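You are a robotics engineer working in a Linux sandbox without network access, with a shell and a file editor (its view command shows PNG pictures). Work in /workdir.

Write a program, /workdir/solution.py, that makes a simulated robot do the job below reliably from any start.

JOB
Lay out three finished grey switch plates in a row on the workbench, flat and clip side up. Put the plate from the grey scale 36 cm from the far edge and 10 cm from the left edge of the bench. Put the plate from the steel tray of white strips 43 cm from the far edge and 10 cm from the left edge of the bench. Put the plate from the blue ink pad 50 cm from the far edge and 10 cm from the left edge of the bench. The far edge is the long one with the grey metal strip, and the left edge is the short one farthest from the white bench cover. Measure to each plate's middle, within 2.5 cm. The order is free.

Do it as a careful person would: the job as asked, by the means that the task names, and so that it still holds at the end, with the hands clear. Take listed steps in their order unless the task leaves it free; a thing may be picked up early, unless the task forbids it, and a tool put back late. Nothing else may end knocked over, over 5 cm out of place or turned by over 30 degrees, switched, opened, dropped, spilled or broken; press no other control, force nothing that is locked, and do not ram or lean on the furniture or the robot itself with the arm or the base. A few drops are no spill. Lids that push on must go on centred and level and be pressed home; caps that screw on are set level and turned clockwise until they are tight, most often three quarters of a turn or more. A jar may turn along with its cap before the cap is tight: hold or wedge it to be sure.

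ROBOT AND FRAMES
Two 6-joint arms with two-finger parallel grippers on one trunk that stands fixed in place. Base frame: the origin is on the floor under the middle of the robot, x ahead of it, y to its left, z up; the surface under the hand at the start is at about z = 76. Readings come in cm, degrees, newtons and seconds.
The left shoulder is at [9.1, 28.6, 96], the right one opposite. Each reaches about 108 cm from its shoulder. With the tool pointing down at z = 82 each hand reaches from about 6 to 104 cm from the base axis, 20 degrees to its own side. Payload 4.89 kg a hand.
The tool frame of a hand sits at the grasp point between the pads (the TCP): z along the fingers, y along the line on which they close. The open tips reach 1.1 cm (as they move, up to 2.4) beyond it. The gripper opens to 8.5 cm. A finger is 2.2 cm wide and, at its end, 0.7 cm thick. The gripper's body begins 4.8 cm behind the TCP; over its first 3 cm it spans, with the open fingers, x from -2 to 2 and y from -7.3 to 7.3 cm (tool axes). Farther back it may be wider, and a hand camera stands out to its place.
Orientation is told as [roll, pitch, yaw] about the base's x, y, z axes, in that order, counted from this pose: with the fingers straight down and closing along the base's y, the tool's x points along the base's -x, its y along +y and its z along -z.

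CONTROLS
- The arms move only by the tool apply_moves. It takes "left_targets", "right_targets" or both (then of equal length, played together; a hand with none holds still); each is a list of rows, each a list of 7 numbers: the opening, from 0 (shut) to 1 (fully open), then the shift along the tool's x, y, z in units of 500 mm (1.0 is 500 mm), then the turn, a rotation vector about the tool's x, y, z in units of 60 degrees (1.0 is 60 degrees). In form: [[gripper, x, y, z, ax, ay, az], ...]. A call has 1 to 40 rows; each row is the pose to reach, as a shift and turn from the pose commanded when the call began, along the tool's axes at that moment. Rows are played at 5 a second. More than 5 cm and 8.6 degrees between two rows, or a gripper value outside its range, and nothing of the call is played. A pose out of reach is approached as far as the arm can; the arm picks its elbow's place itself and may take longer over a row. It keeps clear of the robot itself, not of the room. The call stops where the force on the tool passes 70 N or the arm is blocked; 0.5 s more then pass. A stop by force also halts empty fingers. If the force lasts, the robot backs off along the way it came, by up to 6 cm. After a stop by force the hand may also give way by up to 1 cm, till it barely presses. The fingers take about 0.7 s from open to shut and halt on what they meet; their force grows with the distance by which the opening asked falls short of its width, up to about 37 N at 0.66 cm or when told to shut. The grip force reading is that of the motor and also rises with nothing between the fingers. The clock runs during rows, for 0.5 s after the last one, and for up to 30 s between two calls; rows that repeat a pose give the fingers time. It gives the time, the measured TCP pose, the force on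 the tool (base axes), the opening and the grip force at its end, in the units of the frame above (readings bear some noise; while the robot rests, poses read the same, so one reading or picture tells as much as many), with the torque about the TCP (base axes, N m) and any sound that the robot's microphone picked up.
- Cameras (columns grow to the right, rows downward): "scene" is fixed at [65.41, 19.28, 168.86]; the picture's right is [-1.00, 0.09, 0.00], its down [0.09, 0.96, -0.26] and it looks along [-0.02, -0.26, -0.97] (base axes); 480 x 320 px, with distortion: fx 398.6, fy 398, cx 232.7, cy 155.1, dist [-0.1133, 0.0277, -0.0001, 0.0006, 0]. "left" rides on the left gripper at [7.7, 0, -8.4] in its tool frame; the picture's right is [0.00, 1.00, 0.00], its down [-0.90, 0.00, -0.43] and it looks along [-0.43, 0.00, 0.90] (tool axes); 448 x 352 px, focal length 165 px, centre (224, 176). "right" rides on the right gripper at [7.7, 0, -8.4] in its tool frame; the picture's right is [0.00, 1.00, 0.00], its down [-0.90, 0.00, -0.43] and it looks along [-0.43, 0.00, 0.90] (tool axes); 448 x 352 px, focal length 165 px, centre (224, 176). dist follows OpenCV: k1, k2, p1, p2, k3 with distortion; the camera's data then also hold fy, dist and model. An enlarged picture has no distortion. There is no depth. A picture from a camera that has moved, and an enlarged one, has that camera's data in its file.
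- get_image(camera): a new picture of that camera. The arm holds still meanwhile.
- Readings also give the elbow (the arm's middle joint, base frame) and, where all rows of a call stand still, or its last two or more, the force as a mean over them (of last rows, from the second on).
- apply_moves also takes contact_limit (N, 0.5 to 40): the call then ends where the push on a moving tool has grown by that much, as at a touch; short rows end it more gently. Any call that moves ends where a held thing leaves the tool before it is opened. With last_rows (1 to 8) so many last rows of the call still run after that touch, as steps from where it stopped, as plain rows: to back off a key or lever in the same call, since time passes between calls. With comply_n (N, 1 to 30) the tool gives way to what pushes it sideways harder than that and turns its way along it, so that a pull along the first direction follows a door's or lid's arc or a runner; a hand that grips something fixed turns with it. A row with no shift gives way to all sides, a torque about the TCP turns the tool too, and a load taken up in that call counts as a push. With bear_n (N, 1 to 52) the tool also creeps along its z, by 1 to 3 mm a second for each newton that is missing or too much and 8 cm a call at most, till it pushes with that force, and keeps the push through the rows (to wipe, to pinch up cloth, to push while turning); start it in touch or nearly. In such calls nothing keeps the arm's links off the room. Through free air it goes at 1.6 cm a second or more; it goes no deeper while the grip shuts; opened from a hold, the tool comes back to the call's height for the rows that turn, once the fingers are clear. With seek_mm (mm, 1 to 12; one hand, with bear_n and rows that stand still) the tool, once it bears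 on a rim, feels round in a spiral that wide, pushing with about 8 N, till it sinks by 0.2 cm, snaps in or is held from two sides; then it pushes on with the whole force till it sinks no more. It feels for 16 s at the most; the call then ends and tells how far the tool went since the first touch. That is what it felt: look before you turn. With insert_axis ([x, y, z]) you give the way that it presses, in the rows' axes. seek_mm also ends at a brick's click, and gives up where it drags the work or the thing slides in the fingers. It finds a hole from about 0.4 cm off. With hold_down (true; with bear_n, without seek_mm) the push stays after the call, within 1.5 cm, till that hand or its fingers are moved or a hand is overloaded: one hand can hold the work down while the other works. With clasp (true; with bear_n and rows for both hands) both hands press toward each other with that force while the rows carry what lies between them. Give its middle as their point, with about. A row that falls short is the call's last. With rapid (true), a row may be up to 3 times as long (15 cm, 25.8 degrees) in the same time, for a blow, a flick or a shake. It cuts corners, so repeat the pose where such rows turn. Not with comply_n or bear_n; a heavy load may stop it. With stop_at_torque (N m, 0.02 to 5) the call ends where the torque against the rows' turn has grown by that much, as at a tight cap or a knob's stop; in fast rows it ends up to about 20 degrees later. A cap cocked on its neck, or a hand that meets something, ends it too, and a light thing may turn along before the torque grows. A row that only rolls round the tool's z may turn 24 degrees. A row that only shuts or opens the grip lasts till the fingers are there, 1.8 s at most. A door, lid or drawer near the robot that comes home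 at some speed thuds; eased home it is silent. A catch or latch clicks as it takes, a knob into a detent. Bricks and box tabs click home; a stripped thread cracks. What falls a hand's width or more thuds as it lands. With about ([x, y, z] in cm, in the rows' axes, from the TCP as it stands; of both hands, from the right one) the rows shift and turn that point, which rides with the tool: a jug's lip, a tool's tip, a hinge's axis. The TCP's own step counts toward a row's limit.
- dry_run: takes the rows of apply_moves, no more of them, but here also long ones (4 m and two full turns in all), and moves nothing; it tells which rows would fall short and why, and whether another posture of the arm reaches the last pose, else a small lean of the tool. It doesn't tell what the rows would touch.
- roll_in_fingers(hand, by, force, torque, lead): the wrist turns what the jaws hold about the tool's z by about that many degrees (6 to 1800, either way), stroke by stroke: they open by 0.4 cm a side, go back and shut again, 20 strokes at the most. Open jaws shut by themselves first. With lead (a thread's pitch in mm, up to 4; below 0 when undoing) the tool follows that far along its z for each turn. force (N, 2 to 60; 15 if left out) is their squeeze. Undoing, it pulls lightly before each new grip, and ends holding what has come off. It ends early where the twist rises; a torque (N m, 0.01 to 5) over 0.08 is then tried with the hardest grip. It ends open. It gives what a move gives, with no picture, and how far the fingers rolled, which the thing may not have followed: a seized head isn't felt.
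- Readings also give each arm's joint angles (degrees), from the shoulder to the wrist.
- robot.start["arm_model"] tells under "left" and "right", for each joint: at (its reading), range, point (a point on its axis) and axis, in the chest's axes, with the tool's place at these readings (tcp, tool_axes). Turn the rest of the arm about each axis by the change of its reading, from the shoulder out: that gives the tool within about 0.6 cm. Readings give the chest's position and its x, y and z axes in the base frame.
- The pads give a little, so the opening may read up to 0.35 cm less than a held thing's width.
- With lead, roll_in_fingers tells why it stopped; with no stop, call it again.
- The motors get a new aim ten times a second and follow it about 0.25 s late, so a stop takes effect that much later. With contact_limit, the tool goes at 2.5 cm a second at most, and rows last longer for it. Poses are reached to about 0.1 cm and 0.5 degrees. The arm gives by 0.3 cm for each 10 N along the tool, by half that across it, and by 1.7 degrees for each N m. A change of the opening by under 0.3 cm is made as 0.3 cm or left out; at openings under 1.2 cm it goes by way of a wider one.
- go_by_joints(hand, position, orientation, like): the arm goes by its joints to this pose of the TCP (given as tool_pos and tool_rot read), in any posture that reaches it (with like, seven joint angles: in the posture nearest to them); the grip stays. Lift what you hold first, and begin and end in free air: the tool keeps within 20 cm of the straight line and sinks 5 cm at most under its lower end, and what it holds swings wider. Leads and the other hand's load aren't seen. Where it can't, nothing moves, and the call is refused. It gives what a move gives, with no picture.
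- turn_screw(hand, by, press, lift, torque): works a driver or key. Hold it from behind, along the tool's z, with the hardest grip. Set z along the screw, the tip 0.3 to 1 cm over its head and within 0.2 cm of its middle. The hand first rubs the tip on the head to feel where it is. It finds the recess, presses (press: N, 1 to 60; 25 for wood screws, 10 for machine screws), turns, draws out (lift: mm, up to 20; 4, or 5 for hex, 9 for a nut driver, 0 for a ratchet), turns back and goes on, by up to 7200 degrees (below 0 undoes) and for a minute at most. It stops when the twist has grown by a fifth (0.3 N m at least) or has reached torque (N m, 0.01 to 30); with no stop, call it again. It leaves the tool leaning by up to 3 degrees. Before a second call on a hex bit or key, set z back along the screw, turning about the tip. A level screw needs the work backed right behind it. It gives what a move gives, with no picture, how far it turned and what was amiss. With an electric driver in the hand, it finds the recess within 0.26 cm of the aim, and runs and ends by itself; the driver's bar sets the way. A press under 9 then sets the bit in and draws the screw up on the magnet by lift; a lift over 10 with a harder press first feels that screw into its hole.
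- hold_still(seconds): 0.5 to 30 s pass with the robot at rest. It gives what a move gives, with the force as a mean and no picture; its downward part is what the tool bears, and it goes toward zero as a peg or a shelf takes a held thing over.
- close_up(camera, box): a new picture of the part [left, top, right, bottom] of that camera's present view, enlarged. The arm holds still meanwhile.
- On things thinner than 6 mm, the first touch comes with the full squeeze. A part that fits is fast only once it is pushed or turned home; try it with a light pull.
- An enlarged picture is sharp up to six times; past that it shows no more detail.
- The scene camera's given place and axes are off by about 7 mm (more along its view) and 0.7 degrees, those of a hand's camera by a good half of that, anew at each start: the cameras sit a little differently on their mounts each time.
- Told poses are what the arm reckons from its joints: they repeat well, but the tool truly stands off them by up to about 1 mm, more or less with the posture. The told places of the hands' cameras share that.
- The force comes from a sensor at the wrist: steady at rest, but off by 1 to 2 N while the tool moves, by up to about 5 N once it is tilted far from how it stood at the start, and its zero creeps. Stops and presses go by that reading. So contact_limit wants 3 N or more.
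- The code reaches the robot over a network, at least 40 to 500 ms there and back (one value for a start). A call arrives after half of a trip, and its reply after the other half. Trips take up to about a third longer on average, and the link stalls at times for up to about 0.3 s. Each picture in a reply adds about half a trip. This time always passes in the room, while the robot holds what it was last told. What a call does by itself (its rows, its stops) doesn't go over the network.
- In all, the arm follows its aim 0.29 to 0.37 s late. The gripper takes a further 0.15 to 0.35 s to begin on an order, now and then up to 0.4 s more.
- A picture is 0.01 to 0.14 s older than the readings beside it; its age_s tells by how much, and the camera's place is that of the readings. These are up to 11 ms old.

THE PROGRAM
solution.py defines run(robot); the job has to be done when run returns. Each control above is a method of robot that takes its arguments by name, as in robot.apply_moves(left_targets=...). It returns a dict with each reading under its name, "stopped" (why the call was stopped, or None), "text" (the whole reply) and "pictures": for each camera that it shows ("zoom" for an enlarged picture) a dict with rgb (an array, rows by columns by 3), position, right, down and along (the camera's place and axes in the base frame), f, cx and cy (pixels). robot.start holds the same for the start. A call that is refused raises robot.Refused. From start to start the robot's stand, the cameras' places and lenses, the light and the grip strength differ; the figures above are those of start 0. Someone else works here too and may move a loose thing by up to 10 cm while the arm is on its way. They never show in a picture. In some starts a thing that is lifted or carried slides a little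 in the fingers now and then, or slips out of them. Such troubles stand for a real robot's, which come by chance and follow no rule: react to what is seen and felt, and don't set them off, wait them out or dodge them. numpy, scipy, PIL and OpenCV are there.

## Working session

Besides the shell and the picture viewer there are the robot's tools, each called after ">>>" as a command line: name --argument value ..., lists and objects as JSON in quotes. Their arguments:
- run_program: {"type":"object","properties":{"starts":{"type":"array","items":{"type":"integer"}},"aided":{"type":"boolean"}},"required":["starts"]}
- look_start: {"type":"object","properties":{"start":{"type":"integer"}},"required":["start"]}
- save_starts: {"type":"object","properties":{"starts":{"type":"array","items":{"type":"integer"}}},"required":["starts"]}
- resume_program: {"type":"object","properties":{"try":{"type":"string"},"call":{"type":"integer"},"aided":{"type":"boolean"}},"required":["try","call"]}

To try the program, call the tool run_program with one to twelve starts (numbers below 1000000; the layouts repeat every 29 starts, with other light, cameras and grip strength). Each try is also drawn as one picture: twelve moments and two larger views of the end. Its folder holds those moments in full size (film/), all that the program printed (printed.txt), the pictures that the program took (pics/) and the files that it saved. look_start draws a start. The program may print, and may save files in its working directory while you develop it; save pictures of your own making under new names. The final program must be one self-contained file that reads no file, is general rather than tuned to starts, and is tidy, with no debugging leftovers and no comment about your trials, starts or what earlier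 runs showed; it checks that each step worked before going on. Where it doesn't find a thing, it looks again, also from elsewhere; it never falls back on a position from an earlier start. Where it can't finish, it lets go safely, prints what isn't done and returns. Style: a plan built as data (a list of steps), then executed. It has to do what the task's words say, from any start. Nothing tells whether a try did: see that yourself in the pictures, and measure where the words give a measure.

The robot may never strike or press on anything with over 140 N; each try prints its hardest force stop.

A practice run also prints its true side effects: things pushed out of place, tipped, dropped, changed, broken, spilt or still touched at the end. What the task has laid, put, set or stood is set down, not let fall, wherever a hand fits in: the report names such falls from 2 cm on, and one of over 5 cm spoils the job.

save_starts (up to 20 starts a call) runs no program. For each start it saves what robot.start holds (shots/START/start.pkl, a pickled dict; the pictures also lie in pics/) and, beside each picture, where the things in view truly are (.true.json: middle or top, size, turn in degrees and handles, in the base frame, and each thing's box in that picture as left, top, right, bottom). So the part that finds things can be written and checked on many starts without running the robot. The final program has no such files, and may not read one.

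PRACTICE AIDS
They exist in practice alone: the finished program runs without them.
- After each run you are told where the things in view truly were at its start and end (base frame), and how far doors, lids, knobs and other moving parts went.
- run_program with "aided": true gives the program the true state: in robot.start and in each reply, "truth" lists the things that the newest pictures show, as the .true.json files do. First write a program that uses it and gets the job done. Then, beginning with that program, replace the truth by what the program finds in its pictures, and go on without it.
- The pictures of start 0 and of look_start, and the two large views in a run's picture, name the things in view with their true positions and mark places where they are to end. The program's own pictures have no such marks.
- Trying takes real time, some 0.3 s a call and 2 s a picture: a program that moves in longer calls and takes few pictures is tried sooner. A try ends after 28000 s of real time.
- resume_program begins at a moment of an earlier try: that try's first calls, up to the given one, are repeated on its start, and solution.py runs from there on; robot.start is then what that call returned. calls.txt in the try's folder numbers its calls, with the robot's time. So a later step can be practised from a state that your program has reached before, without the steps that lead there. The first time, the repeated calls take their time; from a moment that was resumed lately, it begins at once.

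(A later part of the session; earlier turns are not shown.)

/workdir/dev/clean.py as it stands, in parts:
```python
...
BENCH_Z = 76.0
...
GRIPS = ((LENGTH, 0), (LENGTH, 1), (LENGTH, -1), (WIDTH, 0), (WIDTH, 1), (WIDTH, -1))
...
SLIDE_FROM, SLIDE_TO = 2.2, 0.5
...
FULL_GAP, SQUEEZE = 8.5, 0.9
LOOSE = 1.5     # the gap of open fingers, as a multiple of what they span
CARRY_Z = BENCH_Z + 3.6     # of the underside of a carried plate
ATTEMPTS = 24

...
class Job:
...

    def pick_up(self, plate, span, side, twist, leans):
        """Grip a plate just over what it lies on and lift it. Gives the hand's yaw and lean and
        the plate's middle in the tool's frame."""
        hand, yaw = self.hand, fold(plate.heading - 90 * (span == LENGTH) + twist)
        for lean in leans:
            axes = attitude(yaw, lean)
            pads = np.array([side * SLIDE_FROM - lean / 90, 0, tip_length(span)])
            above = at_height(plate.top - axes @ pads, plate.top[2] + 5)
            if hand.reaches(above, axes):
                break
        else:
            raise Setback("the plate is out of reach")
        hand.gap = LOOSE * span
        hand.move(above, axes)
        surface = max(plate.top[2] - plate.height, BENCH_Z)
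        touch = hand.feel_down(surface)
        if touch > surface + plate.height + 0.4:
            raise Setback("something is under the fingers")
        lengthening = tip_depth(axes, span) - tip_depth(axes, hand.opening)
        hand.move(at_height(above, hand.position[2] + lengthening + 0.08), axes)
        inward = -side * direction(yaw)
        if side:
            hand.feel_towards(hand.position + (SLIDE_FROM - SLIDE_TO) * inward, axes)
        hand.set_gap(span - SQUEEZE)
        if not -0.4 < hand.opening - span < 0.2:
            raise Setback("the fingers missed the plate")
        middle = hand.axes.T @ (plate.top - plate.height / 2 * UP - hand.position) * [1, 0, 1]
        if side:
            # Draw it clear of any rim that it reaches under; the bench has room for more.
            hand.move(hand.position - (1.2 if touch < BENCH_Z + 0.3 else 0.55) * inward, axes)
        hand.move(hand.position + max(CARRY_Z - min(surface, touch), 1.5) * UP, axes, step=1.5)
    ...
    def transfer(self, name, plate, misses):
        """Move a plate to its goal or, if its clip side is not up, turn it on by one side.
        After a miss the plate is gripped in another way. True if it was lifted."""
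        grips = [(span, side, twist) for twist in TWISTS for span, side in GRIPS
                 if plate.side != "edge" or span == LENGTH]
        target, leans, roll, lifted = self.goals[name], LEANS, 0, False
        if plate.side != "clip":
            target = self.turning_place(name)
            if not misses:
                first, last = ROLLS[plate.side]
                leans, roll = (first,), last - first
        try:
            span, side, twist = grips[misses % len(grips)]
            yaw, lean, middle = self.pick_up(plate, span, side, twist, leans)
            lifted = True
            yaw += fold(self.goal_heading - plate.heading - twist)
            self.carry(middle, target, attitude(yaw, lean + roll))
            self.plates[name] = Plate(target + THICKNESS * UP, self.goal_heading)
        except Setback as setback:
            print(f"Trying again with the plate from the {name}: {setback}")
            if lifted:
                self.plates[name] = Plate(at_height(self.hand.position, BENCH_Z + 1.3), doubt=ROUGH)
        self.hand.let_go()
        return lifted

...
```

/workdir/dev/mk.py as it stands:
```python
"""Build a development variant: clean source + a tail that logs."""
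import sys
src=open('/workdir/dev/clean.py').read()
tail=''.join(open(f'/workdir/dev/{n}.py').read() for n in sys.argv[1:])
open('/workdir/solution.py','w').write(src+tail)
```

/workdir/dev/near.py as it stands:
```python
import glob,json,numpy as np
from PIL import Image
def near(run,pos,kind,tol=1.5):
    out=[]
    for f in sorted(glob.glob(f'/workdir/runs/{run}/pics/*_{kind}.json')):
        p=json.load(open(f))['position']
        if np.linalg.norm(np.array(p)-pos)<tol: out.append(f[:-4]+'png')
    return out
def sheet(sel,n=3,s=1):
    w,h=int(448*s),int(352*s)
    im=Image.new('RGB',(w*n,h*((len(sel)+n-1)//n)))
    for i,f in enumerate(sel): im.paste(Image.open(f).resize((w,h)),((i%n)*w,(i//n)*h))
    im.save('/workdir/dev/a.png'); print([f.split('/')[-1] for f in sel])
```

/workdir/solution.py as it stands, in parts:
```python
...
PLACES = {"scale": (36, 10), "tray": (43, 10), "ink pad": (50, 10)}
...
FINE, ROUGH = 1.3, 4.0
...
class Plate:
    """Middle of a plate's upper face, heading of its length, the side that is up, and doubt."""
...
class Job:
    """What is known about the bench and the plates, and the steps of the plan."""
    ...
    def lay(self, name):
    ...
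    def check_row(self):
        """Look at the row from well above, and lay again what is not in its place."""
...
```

```bash
cd /workdir && python3 - <<'EOF'
s=open('dev/clean.py').read()
def rep(a,b,n=1):
    global s
    assert s.count(a)==n,(s.count(a),a)
    s=s.replace(a,b)
rep("span, side, twist","span, slide, twist",4)
rep("for span, side in GRIPS","for span, slide in GRIPS")
rep("[side * SLIDE_FROM","[slide * SLIDE_FROM")
rep("inward = -side *","inward = -slide *")
rep("        if side:\n","        if slide:\n",2)
rep('''LOOSE = 1.5     # the gap of open fingers, as a multiple of what they span
CARRY_Z = BENCH_Z + 3.6     # of the underside of a carried plate
''','''LOOSE = 1.5                 # the gap of open fingers, as a multiple of what they span
CARRY_Z = BENCH_Z + 3.6     # of the underside of a carried plate
''')
open('dev/clean.py','w').write(s)
EOF
python3 dev/mk.py; awk 'length>100{print FILENAME": "FNR": "length}' solution.py; grep -n "slide" solution.py | cut -c1-120; md5sum solution.py
```

```text
45:# Grips in the order tried: what the fingers span, and from which side they slide in, if any.
47:# How far off the pads' middle the plate is before and after they slide in.
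559:    def pick_up(self, plate, span, slide, twist, leans):
565:            pads = np.array([slide * SLIDE_FROM - lean / 90, 0, tip_length(span)])
579:        inward = -slide * direction(yaw)
580:        if slide:
586:        if slide:
608:        grips = [(span, slide, twist) for twist in TWISTS for span, slide in GRIPS
617:            span, slide, twist = grips[misses % len(grips)]
618:            yaw, lean, middle = self.pick_up(plate, span, slide, twist, leans)
5a4b1b00cb008622da18e484b973ed5a  solution.py
```

>>> run_program --starts '[1212,1313,1414,1515,1616,1717,1818,1919,2020,2121,2222,2323]'

```text
start 1212: the program ran to its end; ended at 125 s after 123 calls; force stops 0; side effects: none; picture: runs/027_start1212/film.png
truly, at the start (base frame, cm): assembled switch plate middle [91.2, 5.0, 78.0], turned 90.0 degrees; workbench top [80.0, -78.0, 76.0], turned 90.0 degrees; assembled switch plate middle [69.6, -8.0, 77.6], turned 90.0 degrees; assembled switch plate middle [41.0, 0.0, 77.8], turned 90.0 degrees; ink pad middle [66.0, -8.0, 76.8], turned 90.0 degrees; red plastic bag middle [87.9, -32.2, 77.4]; white plastic strip middle [48.8, -2.2, 77.0], turned 180.0 degrees; white plastic strip middle [46.4, -2.5, 77.0], turned 180.0 degrees; small parts tin middle [94.5, -29.9, 76.7], turned 148.0 degrees; white plastic strip middle [44.0, -2.2, 77.0], turned 180.0 degrees; white plastic strip middle [41.6, -2.5, 77.0], turned 180.0 degrees; pliers handle middle [96.0, -37.8, 76.6], turned to 0.0 degrees (shut 0.0, open 17.0); metal scoop middle [40.0, -50.0, 78.1], turned 90.0 degrees; digital scale middle [93.0, 5.0, 76.9], turned 90.0 degrees
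truly, at the end (base frame, cm): assembled switch plate middle [73.9, 10.1, 76.2], turned 89.0 degrees; assembled switch plate middle [59.9, 10.2, 76.2], turned 89.0 degrees; assembled switch plate middle [66.9, 10.1, 76.2], turned 90.0 degrees; fitted contact clip middle [73.9, 10.8, 76.3], turned 89.0 degrees; fitted contact clip middle [66.9, 10.7, 76.3], turned 90.0 degrees; fitted contact clip middle [59.9, 10.8, 76.3], turned 89.0 degrees; metal scoop middle [40.0, -50.0, 78.1], turned 90.0 degrees; ink pad middle [66.0, -8.0, 76.8], turned 90.0 degrees; digital scale middle [93.0, 5.0, 76.9], turned 90.0 degrees; hand brush middle [37.5, -75.4, 79.9], turned 90.0 degrees; white plastic strip middle [48.8, -2.2, 77.0], turned 180.0 degrees; white plastic strip middle [46.4, -2.5, 77.0], turned 180.0 degrees; digital scale tare button middle [101.6, 10.5, 77.9], slid to -0.0 (shut 0.0, open 0.2); white plastic strip middle [44.0, -2.2, 77.0], turned 180.0 degrees; white plastic strip middle [41.6, -2.5, 77.0], turned 180.0 degrees; steel tray middle [41.0, 0.0, 77.2], turned -180.0 degrees
truly, parts that move: pliers handle turns from 0 (shut) to 17 (open) degrees: 0 at the start, 0 to 0 on the way, 0 at the end; digital scale tare button slides from 0 (shut) to 2 (open) mm: -0 at the start, -0 to -0 on the way, -0 at the end

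start 1313: the program ran to its end; ended at 129 s after 144 calls; force stops 0; side effects: none; picture: runs/027_start1313/film.png
truly, at the start (base frame, cm): assembled switch plate middle [91.2, 5.0, 78.0], turned 90.0 degrees; workbench top [80.0, -78.0, 76.0], turned 90.0 degrees; assembled switch plate middle [69.6, -8.0, 77.6], turned 90.0 degrees; assembled switch plate middle [41.0, 0.0, 77.8], turned 90.0 degrees; ink pad middle [66.0, -8.0, 76.8], turned 90.0 degrees; fitted contact clip middle [69.6, -7.4, 77.7], turned 90.0 degrees; white plastic strip middle [48.8, -2.2, 77.0], turned 180.0 degrees; white plastic strip middle [46.4, -2.5, 77.0], turned 180.0 degrees; white plastic strip middle [44.0, -2.2, 77.0], turned 180.0 degrees; white plastic strip middle [41.6, -2.5, 77.0], turned 180.0 degrees; white plastic strip middle [39.2, -2.2, 77.0], turned 180.0 degrees; fitted contact clip middle [41.0, 0.6, 77.9], turned 90.0 degrees; steel tray middle [41.0, 0.0, 77.2], turned 180.0 degrees; white plastic strip middle [36.8, -2.5, 77.0], turned 180.0 degrees; white plastic strip middle [34.4, -2.2, 77.0], turned 180.0 degrees; red plastic bag middle [87.9, -32.2, 77.4]
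truly, at the end (base frame, cm): assembled switch plate middle [73.9, 9.7, 76.2], turned 84.0 degrees; workbench top [80.0, -78.0, 76.0], turned 90.0 degrees; assembled switch plate middle [60.0, 10.1, 76.2], turned 89.0 degrees; assembled switch plate middle [67.0, 9.9, 76.2], turned 89.0 degrees; fitted contact clip middle [74.0, 10.3, 76.3], turned 84.0 degrees; fitted contact clip middle [67.1, 10.5, 76.3], turned 89.0 degrees; fitted contact clip middle [60.0, 10.7, 76.3], turned 89.0 degrees; metal scoop middle [40.0, -50.0, 78.1], turned 90.0 degrees; ink pad middle [66.0, -8.0, 76.8], turned 90.0 degrees; digital scale middle [93.0, 5.0, 76.9], turned 90.0 degrees; hand brush middle [37.5, -75.4, 79.9], turned 90.0 degrees; white plastic strip middle [48.8, -2.2, 77.0], turned 180.0 degrees; white plastic strip middle [46.4, -2.5, 77.0], turned 180.0 degrees; digital scale tare button middle [101.6, 10.5, 77.9], slid to -0.0 (shut 0.0, open 0.2); white plastic strip middle [44.0, -2.2, 77.0], turned 180.0 degrees; white plastic strip middle [41.6, -2.5, 77.0], turned 180.0 degrees
truly, parts that move: digital scale tare button slides from 0 (shut) to 2 (open) mm: -0 at the start, -0 to -0 on the way, -0 at the end
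Trying again with the plate from the scale: stopped in row 5 (left hand): the held thing left the tool; the commanded pose is now the measured one

start 1414: the program ran to its end; ended at 117 s after 121 calls; force stops 0; side effects: none; picture: runs/027_start1414/film.png
truly, at the start (base frame, cm): assembled switch plate middle [86.2, 5.0, 78.0], turned 90.0 degrees; workbench top [75.0, -78.0, 76.0], turned 90.0 degrees; assembled switch plate middle [64.6, -8.0, 77.6], turned 90.0 degrees; assembled switch plate middle [36.0, 0.0, 77.8], turned 90.0 degrees; ink pad middle [61.0, -8.0, 76.8], turned 90.0 degrees; fitted contact clip middle [64.6, -7.4, 77.7], turned 90.0 degrees; white plastic strip middle [43.8, -2.2, 77.0], turned 180.0 degrees; white plastic strip middle [41.4, -2.5, 77.0], turned 180.0 degrees; white plastic strip middle [39.0, -2.2, 77.0], turned 180.0 degrees; white plastic strip middle [36.6, -2.5, 77.0], turned 180.0 degrees; white plastic strip middle [34.2, -2.2, 77.0], turned 180.0 degrees; fitted contact clip middle [36.0, 0.6, 77.9], turned 90.0 degrees; steel tray middle [36.0, 0.0, 77.2], turned 180.0 degrees; white plastic strip middle [31.8, -2.5, 77.0], turned 180.0 degrees; white plastic strip middle [29.4, -2.2, 77.0], turned 180.0 degrees; red plastic bag middle [82.9, -32.2, 77.4]
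truly, at the end (base frame, cm): assembled switch plate middle [69.1, 10.0, 76.2], turned 89.0 degrees; assembled switch plate middle [54.9, 10.2, 76.2], turned 89.0 degrees; assembled switch plate middle [62.1, 10.1, 76.2], turned 89.0 degrees; fitted contact clip middle [69.1, 10.6, 76.3], turned 89.0 degrees; fitted contact clip middle [62.1, 10.7, 76.3], turned 89.0 degrees; fitted contact clip middle [54.9, 10.8, 76.3], turned 89.0 degrees; ink pad middle [61.0, -8.0, 76.8], turned 90.0 degrees; metal scoop middle [35.0, -50.0, 78.1], turned 90.0 degrees; digital scale middle [88.0, 5.0, 76.9], turned 90.0 degrees; white plastic strip middle [43.8, -2.2, 77.0], turned 180.0 degrees; hand brush middle [32.5, -75.4, 79.9], turned 90.0 degrees; white plastic strip middle [41.4, -2.5, 77.0], turned 180.0 degrees; digital scale tare button middle [96.6, 10.5, 77.9], slid to -0.0 (shut 0.0, open 0.2); white plastic strip middle [39.0, -2.2, 77.0], turned 180.0 degrees; steel clip dish middle [58.0, -72.5, 76.5], turned 94.0 degrees; white plastic strip middle [36.6, -2.5, 77.0], turned 180.0 degrees
truly, parts that move: digital scale tare button slides from 0 (shut) to 2 (open) mm: -0 at the start, -0 to -0 on the way, -0 at the end

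start 1515: the program ran to its end; ended at 136 s after 122 calls; force stops 0; side effects: none; picture: runs/027_start1515/film.png
truly, at the start (base frame, cm): assembled switch plate middle [86.2, 5.0, 78.0], turned 90.0 degrees; workbench top [75.0, -78.0, 76.0], turned 90.0 degrees; assembled switch plate middle [64.6, -8.0, 77.6], turned 90.0 degrees; assembled switch plate middle [36.0, 0.0, 77.8], turned 90.0 degrees; ink pad middle [61.0, -8.0, 76.8], turned 90.0 degrees; white plastic strip middle [43.8, -2.2, 77.0], turned 180.0 degrees; white plastic strip middle [41.4, -2.5, 77.0], turned 180.0 degrees; fitted contact clip middle [36.0, 0.6, 77.9], turned 90.0 degrees; white plastic strip middle [39.0, -2.2, 77.0], turned 180.0 degrees; white plastic strip middle [36.6, -2.5, 77.0], turned 180.0 degrees; steel tray middle [36.0, 0.0, 77.2], turned 180.0 degrees; white plastic strip middle [34.2, -2.2, 77.0], turned 180.0 degrees; white plastic strip middle [31.8, -2.5, 77.0], turned 180.0 degrees; white plastic strip middle [29.4, -2.2, 77.0], turned 180.0 degrees; red plastic bag middle [82.9, -32.2, 77.4]
truly, at the end (base frame, cm): assembled switch plate middle [69.3, 9.7, 76.2], turned 88.0 degrees; assembled switch plate middle [55.2, 9.9, 76.2], turned 90.0 degrees; assembled switch plate middle [62.1, 9.9, 76.2], turned 90.0 degrees; fitted contact clip middle [62.1, 10.5, 76.3], turned 90.0 degrees; fitted contact clip middle [55.2, 10.5, 76.3], turned 90.0 degrees; ink pad middle [61.0, -8.0, 76.8], turned 90.0 degrees; metal scoop middle [35.0, -50.0, 78.1], turned 90.0 degrees; digital scale middle [88.0, 5.0, 76.9], turned 90.0 degrees; white plastic strip middle [43.8, -2.2, 77.0], turned 180.0 degrees; hand brush middle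 [32.5, -75.4, 79.9], turned 90.0 degrees; white plastic strip middle [41.4, -2.5, 77.0], turned 180.0 degrees; digital scale tare button middle [96.6, 10.5, 77.9], slid to -0.0 (shut 0.0, open 0.2); white plastic strip middle [39.0, -2.2, 77.0], turned 180.0 degrees; steel clip dish middle [58.0, -72.5, 76.5], turned 94.0 degrees; white plastic strip middle [36.6, -2.5, 77.0], turned 180.0 degrees; steel tray middle [36.0, 0.0, 77.2], turned -180.0 degrees
truly, parts that move: digital scale tare button slides from 0 (shut) to 2 (open) mm: -0 at the start, -0 to -0 on the way, -0 at the end

start 1616: the program ran to its end; ended at 124 s after 124 calls; force stops 0; side effects: none; picture: runs/027_start1616/film.png
truly, at the start (base frame, cm): assembled switch plate middle [91.2, 10.0, 78.0], turned 90.0 degrees; workbench top [80.0, -73.0, 76.0], turned 90.0 degrees; assembled switch plate middle [69.6, -3.0, 77.6], turned 90.0 degrees; assembled switch plate middle [41.0, 5.0, 77.8], turned 90.0 degrees; white plastic strip middle [48.8, 2.8, 77.0], turned 180.0 degrees; ink pad middle [66.0, -3.0, 76.8], turned 90.0 degrees; white plastic strip middle [46.4, 2.5, 77.0], turned 180.0 degrees; white plastic strip middle [44.0, 2.8, 77.0], turned 180.0 degrees; white plastic strip middle [41.6, 2.5, 77.0], turned 180.0 degrees; fitted contact clip middle [41.0, 5.6, 77.9], turned 90.0 degrees; white plastic strip middle [39.2, 2.8, 77.0], turned 180.0 degrees; steel tray middle [41.0, 5.0, 77.2], turned 180.0 degrees; white plastic strip middle [36.8, 2.5, 77.0], turned 180.0 degrees; white plastic strip middle [34.4, 2.8, 77.0], turned 180.0 degrees; metal scoop middle [40.0, -45.0, 78.1], turned 90.0 degrees; red plastic bag middle [87.9,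 -27.2, 77.4]
truly, at the end (base frame, cm): assembled switch plate middle [73.9, 15.1, 76.2], turned 90.0 degrees; workbench top [80.0, -73.0, 76.0], turned 90.0 degrees; assembled switch plate middle [59.9, 14.9, 76.2], turned 90.0 degrees; assembled switch plate middle [66.9, 15.1, 76.2], turned 90.0 degrees; fitted contact clip middle [73.9, 15.7, 76.3], turned 90.0 degrees; fitted contact clip middle [66.9, 15.7, 76.3], turned 90.0 degrees; fitted contact clip middle [59.9, 15.6, 76.3], turned 90.0 degrees; metal scoop middle [40.0, -45.0, 78.1], turned 90.0 degrees; ink pad middle [66.0, -3.0, 76.8], turned 90.0 degrees; hand brush middle [37.5, -70.4, 79.9], turned 90.0 degrees; digital scale middle [93.0, 10.0, 76.9], turned 90.0 degrees; white plastic strip middle [48.8, 2.8, 77.0], turned 180.0 degrees; white plastic strip middle [46.4, 2.5, 77.0], turned 180.0 degrees; digital scale tare button middle [101.6, 15.5, 77.9], slid to -0.0 (shut 0.0, open 0.2); white plastic strip middle [44.0, 2.8, 77.0], turned 180.0 degrees; steel clip dish middle [63.0, -67.5, 76.5], turned 94.0 degrees
truly, parts that move: digital scale tare button slides from 0 (shut) to 2 (open) mm: -0 at the start, -0 to -0 on the way, -0 at the end

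start 1717: the program ran to its end; ended at 162 s after 124 calls; force stops 0; side effects: none; picture: runs/027_start1717/film.png
truly, at the start (base frame, cm): assembled switch plate middle [91.2, 10.0, 78.0], turned 90.0 degrees; workbench top [80.0, -73.0, 76.0], turned 90.0 degrees; assembled switch plate middle [69.6, -3.0, 77.6], turned 90.0 degrees; assembled switch plate middle [41.0, 5.0, 77.8], turned 90.0 degrees; red plastic bag middle [87.9, -27.2, 77.4]; ink pad middle [66.0, -3.0, 76.8], turned 90.0 degrees; small parts tin middle [94.5, -24.9, 76.7], turned 148.0 degrees; pliers handle middle [96.0, -32.8, 76.6], turned to 0.0 degrees (shut 0.0, open 17.0); bag of contact clips middle [87.6, -46.1, 76.5]; flat-nose pliers middle [93.8, -37.4, 76.6], turned 91.0 degrees; plastic sprue middle [101.6, -27.0, 76.2], turned -177.0 degrees; white plastic strip middle [48.8, 2.8, 77.0], turned 180.0 degrees; plastic sprue middle [102.7, -25.5, 76.3], turned 169.0 degrees; metal scoop middle [40.0, -45.0, 78.1], turned 90.0 degrees; white plastic strip middle [46.4, 2.5, 77.0], turned 180.0 degrees; moulded switch plate middle [74.9, -60.5, 76.2], turned -56.0 degrees
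truly, at the end (base frame, cm): assembled switch plate middle [73.8, 14.8, 76.2], turned 91.0 degrees; workbench top [80.0, -73.0, 76.0], turned 90.0 degrees; assembled switch plate middle [59.8, 14.9, 76.2], turned 90.0 degrees; assembled switch plate middle [67.0, 14.8, 76.2], turned 90.0 degrees; fitted contact clip middle [73.8, 15.5, 76.3], turned 91.0 degrees; fitted contact clip middle [67.0, 15.4, 76.3], turned 90.0 degrees; fitted contact clip middle [59.8, 15.5, 76.3], turned 90.0 degrees; metal scoop middle [40.0, -45.0, 78.1], turned 90.0 degrees; ink pad middle [66.0, -3.0, 76.8], turned 90.0 degrees; hand brush middle [37.5, -70.4, 79.9], turned 90.0 degrees; digital scale middle [93.0, 10.0, 76.9], turned 90.0 degrees; white plastic strip middle [48.8, 2.8, 77.0], turned 180.0 degrees; white plastic strip middle [46.4, 2.5, 77.0], turned 180.0 degrees; digital scale tare button middle [101.6, 15.5, 77.9], slid to -0.0 (shut 0.0, open 0.2); white plastic strip middle [44.0, 2.8, 77.0], turned 180.0 degrees; steel clip dish middle [63.0, -67.5, 76.5], turned 94.0 degrees
truly, parts that move: pliers handle turns from 0 (shut) to 17 (open) degrees: 0 at the start, 0 to 0 on the way, 0 at the end; digital scale tare button slides from 0 (shut) to 2 (open) mm: -0 at the start, -0 to -0 on the way, -0 at the end

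start 1818: the program ran to its end; ended at 106 s after 124 calls; force stops 0; side effects: none; picture: runs/027_start1818/film.png
truly, at the start (base frame, cm): assembled switch plate middle [91.2, 5.0, 78.0], turned 90.0 degrees; assembled switch plate middle [69.6, -8.0, 77.6], turned 90.0 degrees; assembled switch plate middle [41.0, 0.0, 77.8], turned 90.0 degrees; ink pad middle [66.0, -8.0, 76.8], turned 90.0 degrees; white plastic strip middle [48.8, -2.2, 77.0], turned -180.0 degrees; red plastic bag middle [87.9, -32.1, 77.4]; white plastic strip middle [46.4, -2.5, 77.0], turned -180.0 degrees; white plastic strip middle [44.0, -2.2, 77.0], turned -180.0 degrees; white plastic strip middle [41.6, -2.5, 77.0], turned -180.0 degrees; small parts tin middle [94.5, -29.8, 76.7], turned 148.0 degrees; steel tray middle [41.0, 0.0, 77.2], turned -180.0 degrees; white plastic strip middle [39.2, -2.2, 77.0], turned -180.0 degrees; digital scale middle [93.0, 5.0, 76.9], turned 90.0 degrees; white plastic strip middle [36.8, -2.5, 77.0], turned -180.0 degrees; white plastic strip middle [34.4, -2.2, 77.0], turned -180.0 degrees
truly, at the end (base frame, cm): assembled switch plate middle [74.0, 9.9, 76.2], turned 90.0 degrees; workbench top [80.0, -78.0, 76.0], turned 90.0 degrees; assembled switch plate middle [60.0, 10.0, 76.2], turned 90.0 degrees; assembled switch plate middle [67.0, 10.0, 76.2], turned 90.0 degrees; fitted contact clip middle [74.0, 10.5, 76.3], turned 90.0 degrees; fitted contact clip middle [67.0, 10.6, 76.3], turned 90.0 degrees; fitted contact clip middle [60.1, 10.6, 76.3], turned 90.0 degrees; metal scoop middle [40.0, -50.0, 78.1], turned 90.0 degrees; ink pad middle [66.0, -8.0, 76.8], turned 90.0 degrees; digital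 scale middle [93.0, 5.0, 76.9], turned 90.0 degrees; hand brush middle [37.5, -75.4, 79.9], turned 90.0 degrees; white plastic strip middle [48.8, -2.2, 77.0], turned -180.0 degrees; white plastic strip middle [46.4, -2.5, 77.0], turned -180.0 degrees; digital scale tare button middle [101.6, 10.5, 77.9], slid to -0.0 (shut 0.0, open 0.2); white plastic strip middle [44.0, -2.2, 77.0], turned -180.0 degrees; white plastic strip middle [41.6, -2.5, 77.0], turned -180.0 degrees
truly, parts that move: digital scale tare button slides from 0 (shut) to 2 (open) mm: -0 at the start, -0 to -0 on the way, -0 at the end

start 1919: the program ran to its end; ended at 117 s after 123 calls; force stops 0; side effects: none; picture: runs/027_start1919/film.png
truly, at the start (base frame, cm): assembled switch plate middle [91.2, 5.0, 78.0], turned 90.0 degrees; workbench top [80.0, -78.0, 76.0], turned 90.0 degrees; assembled switch plate middle [69.6, -8.0, 77.6], turned 90.0 degrees; assembled switch plate middle [41.0, 0.0, 77.8], turned 90.0 degrees; white plastic strip middle [48.8, -2.2, 77.0], turned 180.0 degrees; white plastic strip middle [46.4, -2.5, 77.0], turned 180.0 degrees; white plastic strip middle [44.0, -2.2, 77.0], turned 180.0 degrees; ink pad middle [66.0, -8.0, 76.8], turned 90.0 degrees; white plastic strip middle [41.6, -2.5, 77.0], turned 180.0 degrees; white plastic strip middle [39.2, -2.2, 77.0], turned 180.0 degrees; fitted contact clip middle [41.0, 0.6, 77.9], turned 90.0 degrees; steel tray middle [41.0, 0.0, 77.2], turned 180.0 degrees; white plastic strip middle [36.8, -2.5, 77.0], turned 180.0 degrees; white plastic strip middle [34.4, -2.2, 77.0], turned 180.0 degrees; metal scoop middle [40.0, -50.0, 78.1], turned 90.0 degrees; red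 plastic bag middle [87.9, -32.2, 77.4]
truly, at the end (base frame, cm): assembled switch plate middle [73.8, 9.9, 76.2], turned 89.0 degrees; assembled switch plate middle [59.8, 9.9, 76.2], turned 89.0 degrees; assembled switch plate middle [66.8, 10.0, 76.2], turned 90.0 degrees; fitted contact clip middle [73.8, 10.6, 76.3], turned 89.0 degrees; fitted contact clip middle [66.8, 10.6, 76.3], turned 90.0 degrees; fitted contact clip middle [59.8, 10.6, 76.3], turned 89.0 degrees; metal scoop middle [40.0, -50.0, 78.1], turned 90.0 degrees; ink pad middle [66.0, -8.0, 76.8], turned 90.0 degrees; digital scale middle [93.0, 5.0, 76.9], turned 90.0 degrees; hand brush middle [37.5, -75.4, 79.9], turned 90.0 degrees; white plastic strip middle [48.8, -2.2, 77.0], turned 180.0 degrees; white plastic strip middle [46.4, -2.5, 77.0], turned 180.0 degrees; digital scale tare button middle [101.6, 10.5, 77.9], slid to -0.0 (shut 0.0, open 0.2); white plastic strip middle [44.0, -2.2, 77.0], turned 180.0 degrees; white plastic strip middle [41.6, -2.5, 77.0], turned 180.0 degrees; steel tray middle [41.0, 0.0, 77.2], turned 180.0 degrees
truly, parts that move: digital scale tare button slides from 0 (shut) to 2 (open) mm: -0 at the start, -0 to -0 on the way, -0 at the end

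start 2020: the program ran to its end; ended at 121 s after 124 calls; force stops 0; side effects: none; picture: runs/027_start2020/film.png
truly, at the start (base frame, cm): assembled switch plate middle [86.2, 5.0, 78.0], turned 90.0 degrees; assembled switch plate middle [64.6, -8.0, 77.6], turned 90.0 degrees; assembled switch plate middle [36.0, 0.0, 77.8], turned 90.0 degrees; ink pad middle [61.0, -8.0, 76.8], turned 90.0 degrees; white plastic strip middle [43.8, -2.2, 77.0], turned 180.0 degrees; white plastic strip middle [41.4, -2.5, 77.0], turned 180.0 degrees; white plastic strip middle [39.0, -2.2, 77.0], turned 180.0 degrees; white plastic strip middle [36.6, -2.5, 77.0], turned 180.0 degrees; fitted contact clip middle [36.0, 0.6, 77.9], turned 90.0 degrees; white plastic strip middle [34.2, -2.2, 77.0], turned 180.0 degrees; steel tray middle [36.0, 0.0, 77.2], turned 180.0 degrees; white plastic strip middle [31.8, -2.5, 77.0], turned 180.0 degrees; white plastic strip middle [29.4, -2.2, 77.0], turned 180.0 degrees; red plastic bag middle [82.9, -32.2, 77.4]
truly, at the end (base frame, cm): assembled switch plate middle [69.0, 10.1, 76.2], turned 90.0 degrees; workbench top [75.0, -78.0, 76.0], turned 90.0 degrees; assembled switch plate middle [55.0, 10.0, 76.2], turned 90.0 degrees; assembled switch plate middle [62.0, 10.0, 76.2], turned 90.0 degrees; fitted contact clip middle [62.0, 10.6, 76.3], turned 90.0 degrees; fitted contact clip middle [55.0, 10.6, 76.3], turned 90.0 degrees; ink pad middle [61.0, -8.0, 76.8], turned 90.0 degrees; metal scoop middle [35.0, -50.0, 78.1], turned 90.0 degrees; digital scale middle [88.0, 5.0, 76.9], turned 90.0 degrees; white plastic strip middle [43.8, -2.2, 77.0], turned 180.0 degrees; hand brush middle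 [32.5, -75.4, 79.9], turned 90.0 degrees; white plastic strip middle [41.4, -2.5, 77.0], turned 180.0 degrees; digital scale tare button middle [96.6, 10.5, 77.9], slid to -0.0 (shut 0.0, open 0.2); white plastic strip middle [39.0, -2.2, 77.0], turned 180.0 degrees; steel clip dish middle [58.0, -72.5, 76.5], turned 94.0 degrees; white plastic strip middle [36.6, -2.5, 77.0], turned 180.0 degrees
truly, parts that move: digital scale tare button slides from 0 (shut) to 2 (open) mm: -0 at the start, -0 to -0 on the way, -0 at the end; pliers handle turns from 0 (shut) to 17 (open) degrees: 0 at the start, 0 to 0 on the way, 0 at the end

start 2121: the program ran to its end; ended at 122 s after 138 calls; force stops 0; side effects: none; picture: runs/027_start2121/film.png
truly, at the start (base frame, cm): assembled switch plate middle [86.2, 5.0, 78.0], turned 90.0 degrees; workbench top [75.0, -78.0, 76.0], turned 90.0 degrees; assembled switch plate middle [64.6, -8.0, 77.6], turned 90.0 degrees; assembled switch plate middle [36.0, 0.0, 77.8], turned 90.0 degrees; ink pad middle [61.0, -8.0, 76.8], turned 90.0 degrees; red plastic bag middle [82.9, -32.2, 77.4]; white plastic strip middle [43.8, -2.2, 77.0], turned 180.0 degrees; white plastic strip middle [41.4, -2.5, 77.0], turned 180.0 degrees; small parts tin middle [89.5, -29.9, 76.7], turned 148.0 degrees; white plastic strip middle [39.0, -2.2, 77.0], turned 180.0 degrees; white plastic strip middle [36.6, -2.5, 77.0], turned 180.0 degrees; pliers handle middle [91.0, -37.8, 76.6], turned to 0.0 degrees (shut 0.0, open 17.0)
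truly, at the end (base frame, cm): assembled switch plate middle [69.2, 9.8, 76.2], turned 90.0 degrees; workbench top [75.0, -78.0, 76.0], turned 90.0 degrees; assembled switch plate middle [55.3, 10.0, 76.2], turned 89.0 degrees; assembled switch plate middle [62.1, 10.1, 76.2], turned 90.0 degrees; fitted contact clip middle [69.2, 10.4, 76.3], turned 90.0 degrees; fitted contact clip middle [62.1, 10.7, 76.3], turned 90.0 degrees; fitted contact clip middle [55.3, 10.6, 76.3], turned 89.0 degrees; ink pad middle [61.0, -8.0, 76.8], turned 90.0 degrees; metal scoop middle [35.0, -50.0, 78.1], turned 90.0 degrees; digital scale middle [88.0, 5.0, 76.9], turned 90.0 degrees; white plastic strip middle [43.8, -2.2, 77.0], turned 180.0 degrees; hand brush middle [32.5, -75.4, 79.9], turned 90.0 degrees; digital scale tare button middle [96.6, 10.5, 77.9], slid to -0.0 (shut 0.0, open 0.2); white plastic strip middle [41.4, -2.5, 77.0], turned 180.0 degrees; white plastic strip middle [39.0, -2.2, 77.0], turned 180.0 degrees; steel clip dish middle [58.0, -72.5, 76.5], turned 94.0 degrees
truly, parts that move: pliers handle turns from 0 (shut) to 17 (open) degrees: 0 at the start, 0 to 0 on the way, 0 at the end; digital scale tare button slides from 0 (shut) to 2 (open) mm: -0 at the start, -0 to -0 on the way, -0 at the end
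Trying again with the plate from the ink pad: stopped in row 10 (left hand): the held thing left the tool; the commanded pose is now the measured one

start 2222: the program ran to its end; ended at 107 s after 124 calls; force stops 0; side effects: none; picture: runs/027_start2222/film.png
truly, at the start (base frame, cm): assembled switch plate middle [91.2, 10.0, 78.0], turned 90.0 degrees; workbench top [80.0, -73.0, 76.0], turned 90.0 degrees; assembled switch plate middle [69.6, -3.0, 77.6], turned 90.0 degrees; assembled switch plate middle [41.0, 5.0, 77.8], turned 90.0 degrees; white plastic strip middle [48.8, 2.8, 77.0], turned 180.0 degrees; ink pad middle [66.0, -3.0, 76.8], turned 90.0 degrees; white plastic strip middle [46.4, 2.5, 77.0], turned 180.0 degrees; fitted contact clip middle [69.6, -2.4, 77.7], turned 90.0 degrees; white plastic strip middle [44.0, 2.8, 77.0], turned 180.0 degrees; white plastic strip middle [41.6, 2.5, 77.0], turned 180.0 degrees; white plastic strip middle [39.2, 2.8, 77.0], turned 180.0 degrees; fitted contact clip middle [41.0, 5.6, 77.9], turned 90.0 degrees; white plastic strip middle [36.8, 2.5, 77.0], turned 180.0 degrees; steel tray middle [41.0, 5.0, 77.2], turned 180.0 degrees; white plastic strip middle [34.4, 2.8, 77.0], turned 180.0 degrees; digital scale middle [93.0, 10.0, 76.9], turned 90.0 degrees
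truly, at the end (base frame, cm): assembled switch plate middle [73.7, 15.1, 76.2], turned 90.0 degrees; workbench top [80.0, -73.0, 76.0], turned 90.0 degrees; assembled switch plate middle [59.7, 15.2, 76.2], turned 90.0 degrees; assembled switch plate middle [66.7, 15.2, 76.2], turned 90.0 degrees; fitted contact clip middle [73.7, 15.8, 76.3], turned 90.0 degrees; fitted contact clip middle [66.7, 15.8, 76.3], turned 90.0 degrees; fitted contact clip middle [59.7, 15.8, 76.3], turned 90.0 degrees; metal scoop middle [40.0, -45.0, 78.1], turned 90.0 degrees; ink pad middle [66.0, -3.0, 76.8], turned 90.0 degrees; hand brush middle [37.5, -70.4, 79.9], turned 90.0 degrees; digital scale middle [93.0, 10.0, 76.9], turned 90.0 degrees; white plastic strip middle [48.8, 2.8, 77.0], turned 180.0 degrees; white plastic strip middle [46.4, 2.5, 77.0], turned 180.0 degrees; digital scale tare button middle [101.6, 15.5, 77.9], slid to -0.0 (shut 0.0, open 0.2); white plastic strip middle [44.0, 2.8, 77.0], turned 180.0 degrees; steel clip dish middle [63.0, -67.5, 76.5], turned 94.0 degrees
truly, parts that move: digital scale tare button slides from 0 (shut) to 2 (open) mm: -0 at the start, -0 to -0 on the way, -0 at the end

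start 2323: the program ran to its end; ended at 131 s after 123 calls; force stops 0; side effects: none; picture: runs/027_start2323/film.png
truly, at the start (base frame, cm): assembled switch plate middle [91.2, 10.0, 78.0], turned 90.0 degrees; assembled switch plate middle [69.6, -3.0, 77.6], turned 90.0 degrees; assembled switch plate middle [41.0, 5.0, 77.8], turned 90.0 degrees; fitted contact clip middle [69.6, -2.4, 77.7], turned 90.0 degrees; ink pad middle [66.0, -3.0, 76.8], turned 90.0 degrees; white plastic strip middle [48.8, 2.8, 77.0], turned 180.0 degrees; red plastic bag middle [87.9, -27.2, 77.4]; white plastic strip middle [46.4, 2.5, 77.0], turned 180.0 degrees; white plastic strip middle [44.0, 2.8, 77.0], turned 180.0 degrees; white plastic strip middle [41.6, 2.5, 77.0], turned 180.0 degrees; small parts tin middle [94.5, -24.9, 76.7], turned 148.0 degrees; fitted contact clip middle [41.0, 5.6, 77.9], turned 90.0 degrees; white plastic strip middle [39.2, 2.8, 77.0], turned 180.0 degrees; steel tray middle [41.0, 5.0, 77.2], turned 180.0 degrees; white plastic strip middle [36.8, 2.5, 77.0], turned 180.0 degrees; digital scale middle [93.0, 10.0, 76.9], turned 90.0 degrees
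truly, at the end (base frame, cm): assembled switch plate middle [73.9, 15.0, 76.2], turned 90.0 degrees; assembled switch plate middle [59.9, 15.0, 76.2], turned 90.0 degrees; assembled switch plate middle [67.0, 15.0, 76.2], turned 90.0 degrees; fitted contact clip middle [67.0, 15.7, 76.3], turned 90.0 degrees; fitted contact clip middle [59.9, 15.6, 76.3], turned 90.0 degrees; metal scoop middle [40.0, -45.0, 78.1], turned 90.0 degrees; ink pad middle [66.0, -3.0, 76.8], turned 90.0 degrees; hand brush middle [37.5, -70.4, 79.9], turned 90.0 degrees; digital scale middle [93.0, 10.0, 76.9], turned 90.0 degrees; white plastic strip middle [48.8, 2.8, 77.0], turned -180.0 degrees; white plastic strip middle [46.4, 2.5, 77.0], turned -180.0 degrees; digital scale tare button middle [101.6, 15.5, 77.9], slid to -0.0 (shut 0.0, open 0.2); white plastic strip middle [44.0, 2.8, 77.0], turned -180.0 degrees; steel clip dish middle [63.0, -67.5, 76.5], turned 94.0 degrees; white plastic strip middle [41.6, 2.5, 77.0], turned 180.0 degrees; steel tray middle [41.0, 5.0, 77.2], turned -180.0 degrees
truly, parts that move: digital scale tare button slides from 0 (shut) to 2 (open) mm: -0 at the start, -0 to -0 on the way, -0 at the end; pliers handle turns from 0 (shut) to 17 (open) degrees: 0 at the start, 0 to 0 on the way, 0 at the end
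```

```bash
cd /workdir && cp solution.py dev/final_candidate.py && python3 - <<'EOF'
import sys,glob; sys.path.insert(0,'/workdir/dev')
from near import sheet
sel=[]
for s in (1313,1515,2020,2323):
    fs=sorted(glob.glob(f'/workdir/runs/027_start{s}/pics/*.png'),key=lambda f:int(f.split('/')[-1].split('_')[0]))
    sel+=fs[-4:]
sheet(sel,4,0.6)
EOF
cat > dev/res2.py <<'EOF'


def run(robot):
    j=Job(robot); j.hand.gap=5.55; j.camera_error=np.array([-0.27,-0.06,0.08]); j.goal_heading=90.
    j.goals={n:np.array([*g,76.]) for n,g in zip(PLACES,((74,10),(67,10),(60,10)))}
    j.plates={'ink pad':Plate(np.array([69.6,-8,77.9]),doubt=ROUGH),'scale':Plate(j.goals['scale']+[0,0,.5]),'tray':Plate(np.array([53,4.5,77.3]),doubt=ROUGH)}
    j.lay('tray'); j.lay('ink pad'); j.check_row()
EOF
python3 dev/mk.py res2
```

```text
['161_left.png', '162_zoom.png', '163_zoom.png', '164_zoom.png', '139_left.png', '140_zoom.png', '141_zoom.png', '142_zoom.png', '139_left.png', '140_zoom.png', '141_zoom.png', '142_zoom.png', '140_left.png', '141_zoom.png', '142_zoom.png', '143_zoom.png']
```

View /workdir/dev/a.png

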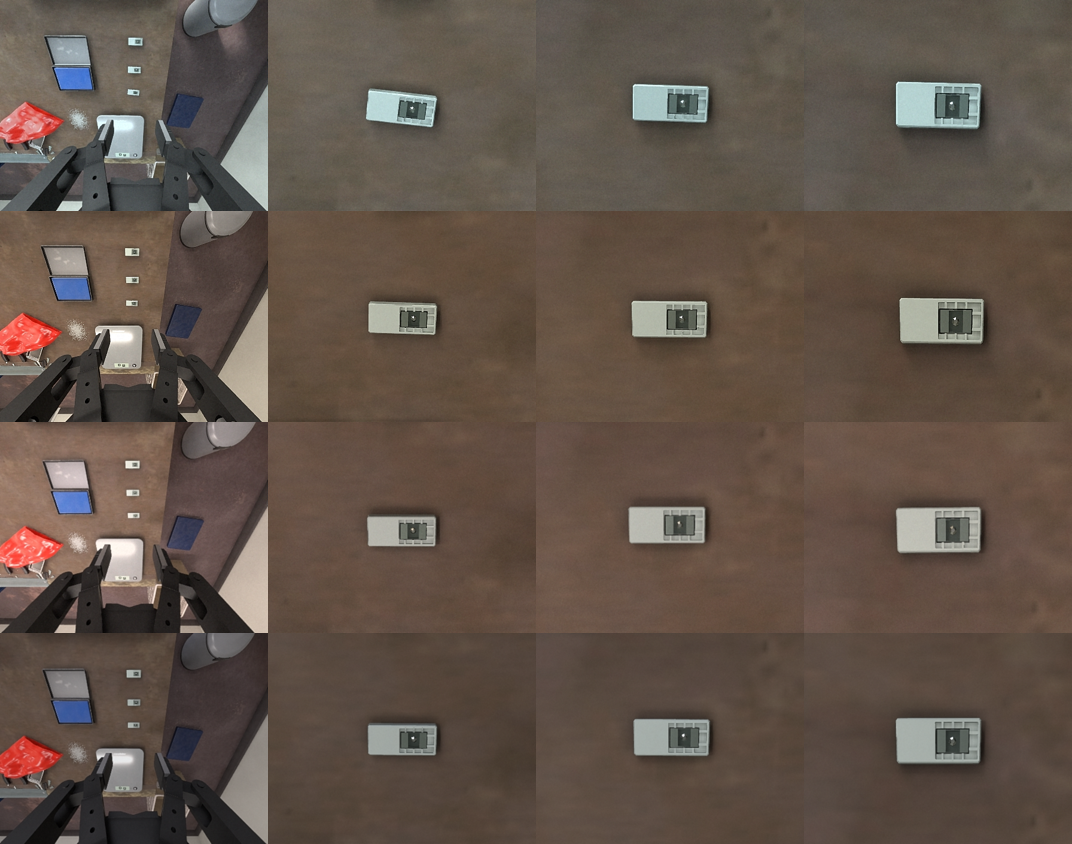

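>>> resume_program --try "022_start1212" --call 111

```text
start 1212: the program ran to its end; ended at 283 s after 131 calls; force stops 0; side effects: none; picture: runs/028_start1212/film.png
truly, at the start (base frame, cm): assembled switch plate middle [91.2, 5.0, 78.0], turned 90.0 degrees; workbench top [80.0, -78.0, 76.0], turned 90.0 degrees; assembled switch plate middle [69.6, -8.0, 77.6], turned 90.0 degrees; assembled switch plate middle [41.0, 0.0, 77.8], turned 90.0 degrees; ink pad middle [66.0, -8.0, 76.8], turned 90.0 degrees; red plastic bag middle [87.9, -32.2, 77.4]; white plastic strip middle [48.8, -2.2, 77.0], turned 180.0 degrees; white plastic strip middle [46.4, -2.5, 77.0], turned 180.0 degrees; small parts tin middle [94.5, -29.9, 76.7], turned 148.0 degrees; white plastic strip middle [44.0, -2.2, 77.0], turned 180.0 degrees; white plastic strip middle [41.6, -2.5, 77.0], turned 180.0 degrees; pliers handle middle [96.0, -37.8, 76.6], turned to 0.0 degrees (shut 0.0, open 17.0); metal scoop middle [40.0, -50.0, 78.1], turned 90.0 degrees; digital scale middle [93.0, 5.0, 76.9], turned 90.0 degrees
truly, at the end (base frame, cm): assembled switch plate middle [73.9, 10.1, 76.2], turned 90.0 degrees; assembled switch plate middle [60.1, 10.0, 76.2], turned 90.0 degrees; assembled switch plate middle [67.1, 10.0, 76.2], turned 90.0 degrees; fitted contact clip middle [73.9, 10.7, 76.3], turned 90.0 degrees; fitted contact clip middle [67.1, 10.6, 76.3], turned 90.0 degrees; fitted contact clip middle [60.1, 10.7, 76.3], turned 90.0 degrees; metal scoop middle [40.0, -50.0, 78.1], turned 90.0 degrees; ink pad middle [66.0, -8.0, 76.8], turned 90.0 degrees; digital scale middle [93.0, 5.0, 76.9], turned 90.0 degrees; hand brush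 middle [37.5, -75.4, 79.9], turned 90.0 degrees; white plastic strip middle [48.4, -2.2, 77.0], turned -180.0 degrees; white plastic strip middle [46.1, -2.5, 77.0], turned -180.0 degrees; digital scale tare button middle [101.6, 10.5, 77.9], slid to -0.0 (shut 0.0, open 0.2); white plastic strip middle [43.7, -2.2, 77.0], turned -180.0 degrees; white plastic strip middle [41.3, -2.5, 77.0], turned -180.0 degrees; steel tray middle [40.7, 0.0, 77.2], turned -180.0 degrees
truly, parts that move: pliers handle turns from 0 (shut) to 17 (open) degrees: 0 at the start, 0 to 0 on the way, 0 at the end; digital scale tare button slides from 0 (shut) to 2 (open) mm: -0 at the start, -0 to -0 on the way, -0 at the end
Trying again with the plate from the tray: the fingers missed the plate
Trying again with the plate from the tray: the fingers missed the plate
```

```bash
cd /workdir && python3 dev/mk.py && md5sum solution.py dev/clean.py dev/final_candidate.py && wc solution.py && python3 -c "import ast;ast.parse(open('solution.py').read());print('parses')" && grep -n "open(\|truth\|imwrite\|\.save(\|pickle\|np.load" solution.py; tail -60 solution.py
```

```text
5a4b1b00cb008622da18e484b973ed5a  solution.py
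5a4b1b00cb008622da18e484b973ed5a  dev/clean.py
5a4b1b00cb008622da18e484b973ed5a  dev/final_candidate.py
  723  4229 33464 solution.py
parses
    def mark_out_row(self):
        for _ in range(2):
            (on_left, left_heading), (on_far, far_heading) = map(self.measure_edge, (90, 0))
            if abs(left_heading - far_heading - 90) < 4:
                break
        else:
            raise Setback("the bench's edges don't look square")
        self.goal_heading = (left_heading + far_heading + 90) / 2
        far, left = direction(self.goal_heading - 90), direction(self.goal_heading)
        for name, (from_far, from_left) in PLACES.items():
            self.goals[name] = ((on_far @ far - from_far) * far
                                + (on_left @ left - from_left) * left + BENCH_Z * UP)

    def lay(self, name):
        misses = 0
        for _ in range(ATTEMPTS):
            plate = self.locate(name)
            if self.in_place(name, plate):
                return
            misses = 0 if self.transfer(name, plate, misses) else misses + 1
        raise Setback("it would not come to lie in its place")

    def check_row(self):
        """Look at the row from well above, and lay again what is not in its place."""
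        for rounds_left in (2, 1, 0):
            self.hand.view(np.mean(list(self.goals.values()), 0), FAR_VIEW)
            pic = self.picture()
            amiss = [name for name in PLACES if not self.seen_at_goal(name, pic)]
            if not amiss:
                return
            for name in amiss if rounds_left else []:
                with suppress(Setback):
                    self.lay(name)
        raise Setback("not in its place: the plate from the " + " and the ".join(amiss))


# Each step: what it does, the method with its arguments, and whether the rest depends on it.
PLAN = [
    ("find the plates", Job.identify_plates, (), True),
    ("calibrate the hand's camera", Job.calibrate_camera, (), False),
    ("measure out the row", Job.mark_out_row, (), True),
    *((f"lay the plate from the {name}", Job.lay, (name,), False) for name in PLACES),
    ("check the row", Job.check_row, (), False),
]


def run(robot):
    job = Job(robot)
    for number, (what, action, arguments, vital) in enumerate(PLAN):
        try:
            action(job, *arguments)
        except (Setback, robot.Refused) as trouble:
            print(f"Not done: {what} ({trouble})")
            try:
                job.hand.let_go()
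            except (Setback, robot.Refused) as further:
                print(f"The hand could not draw back ({further})")
            if vital:
                print("Not done either: " + ", ".join(step[0] for step in PLAN[number + 1:]))
                return
```

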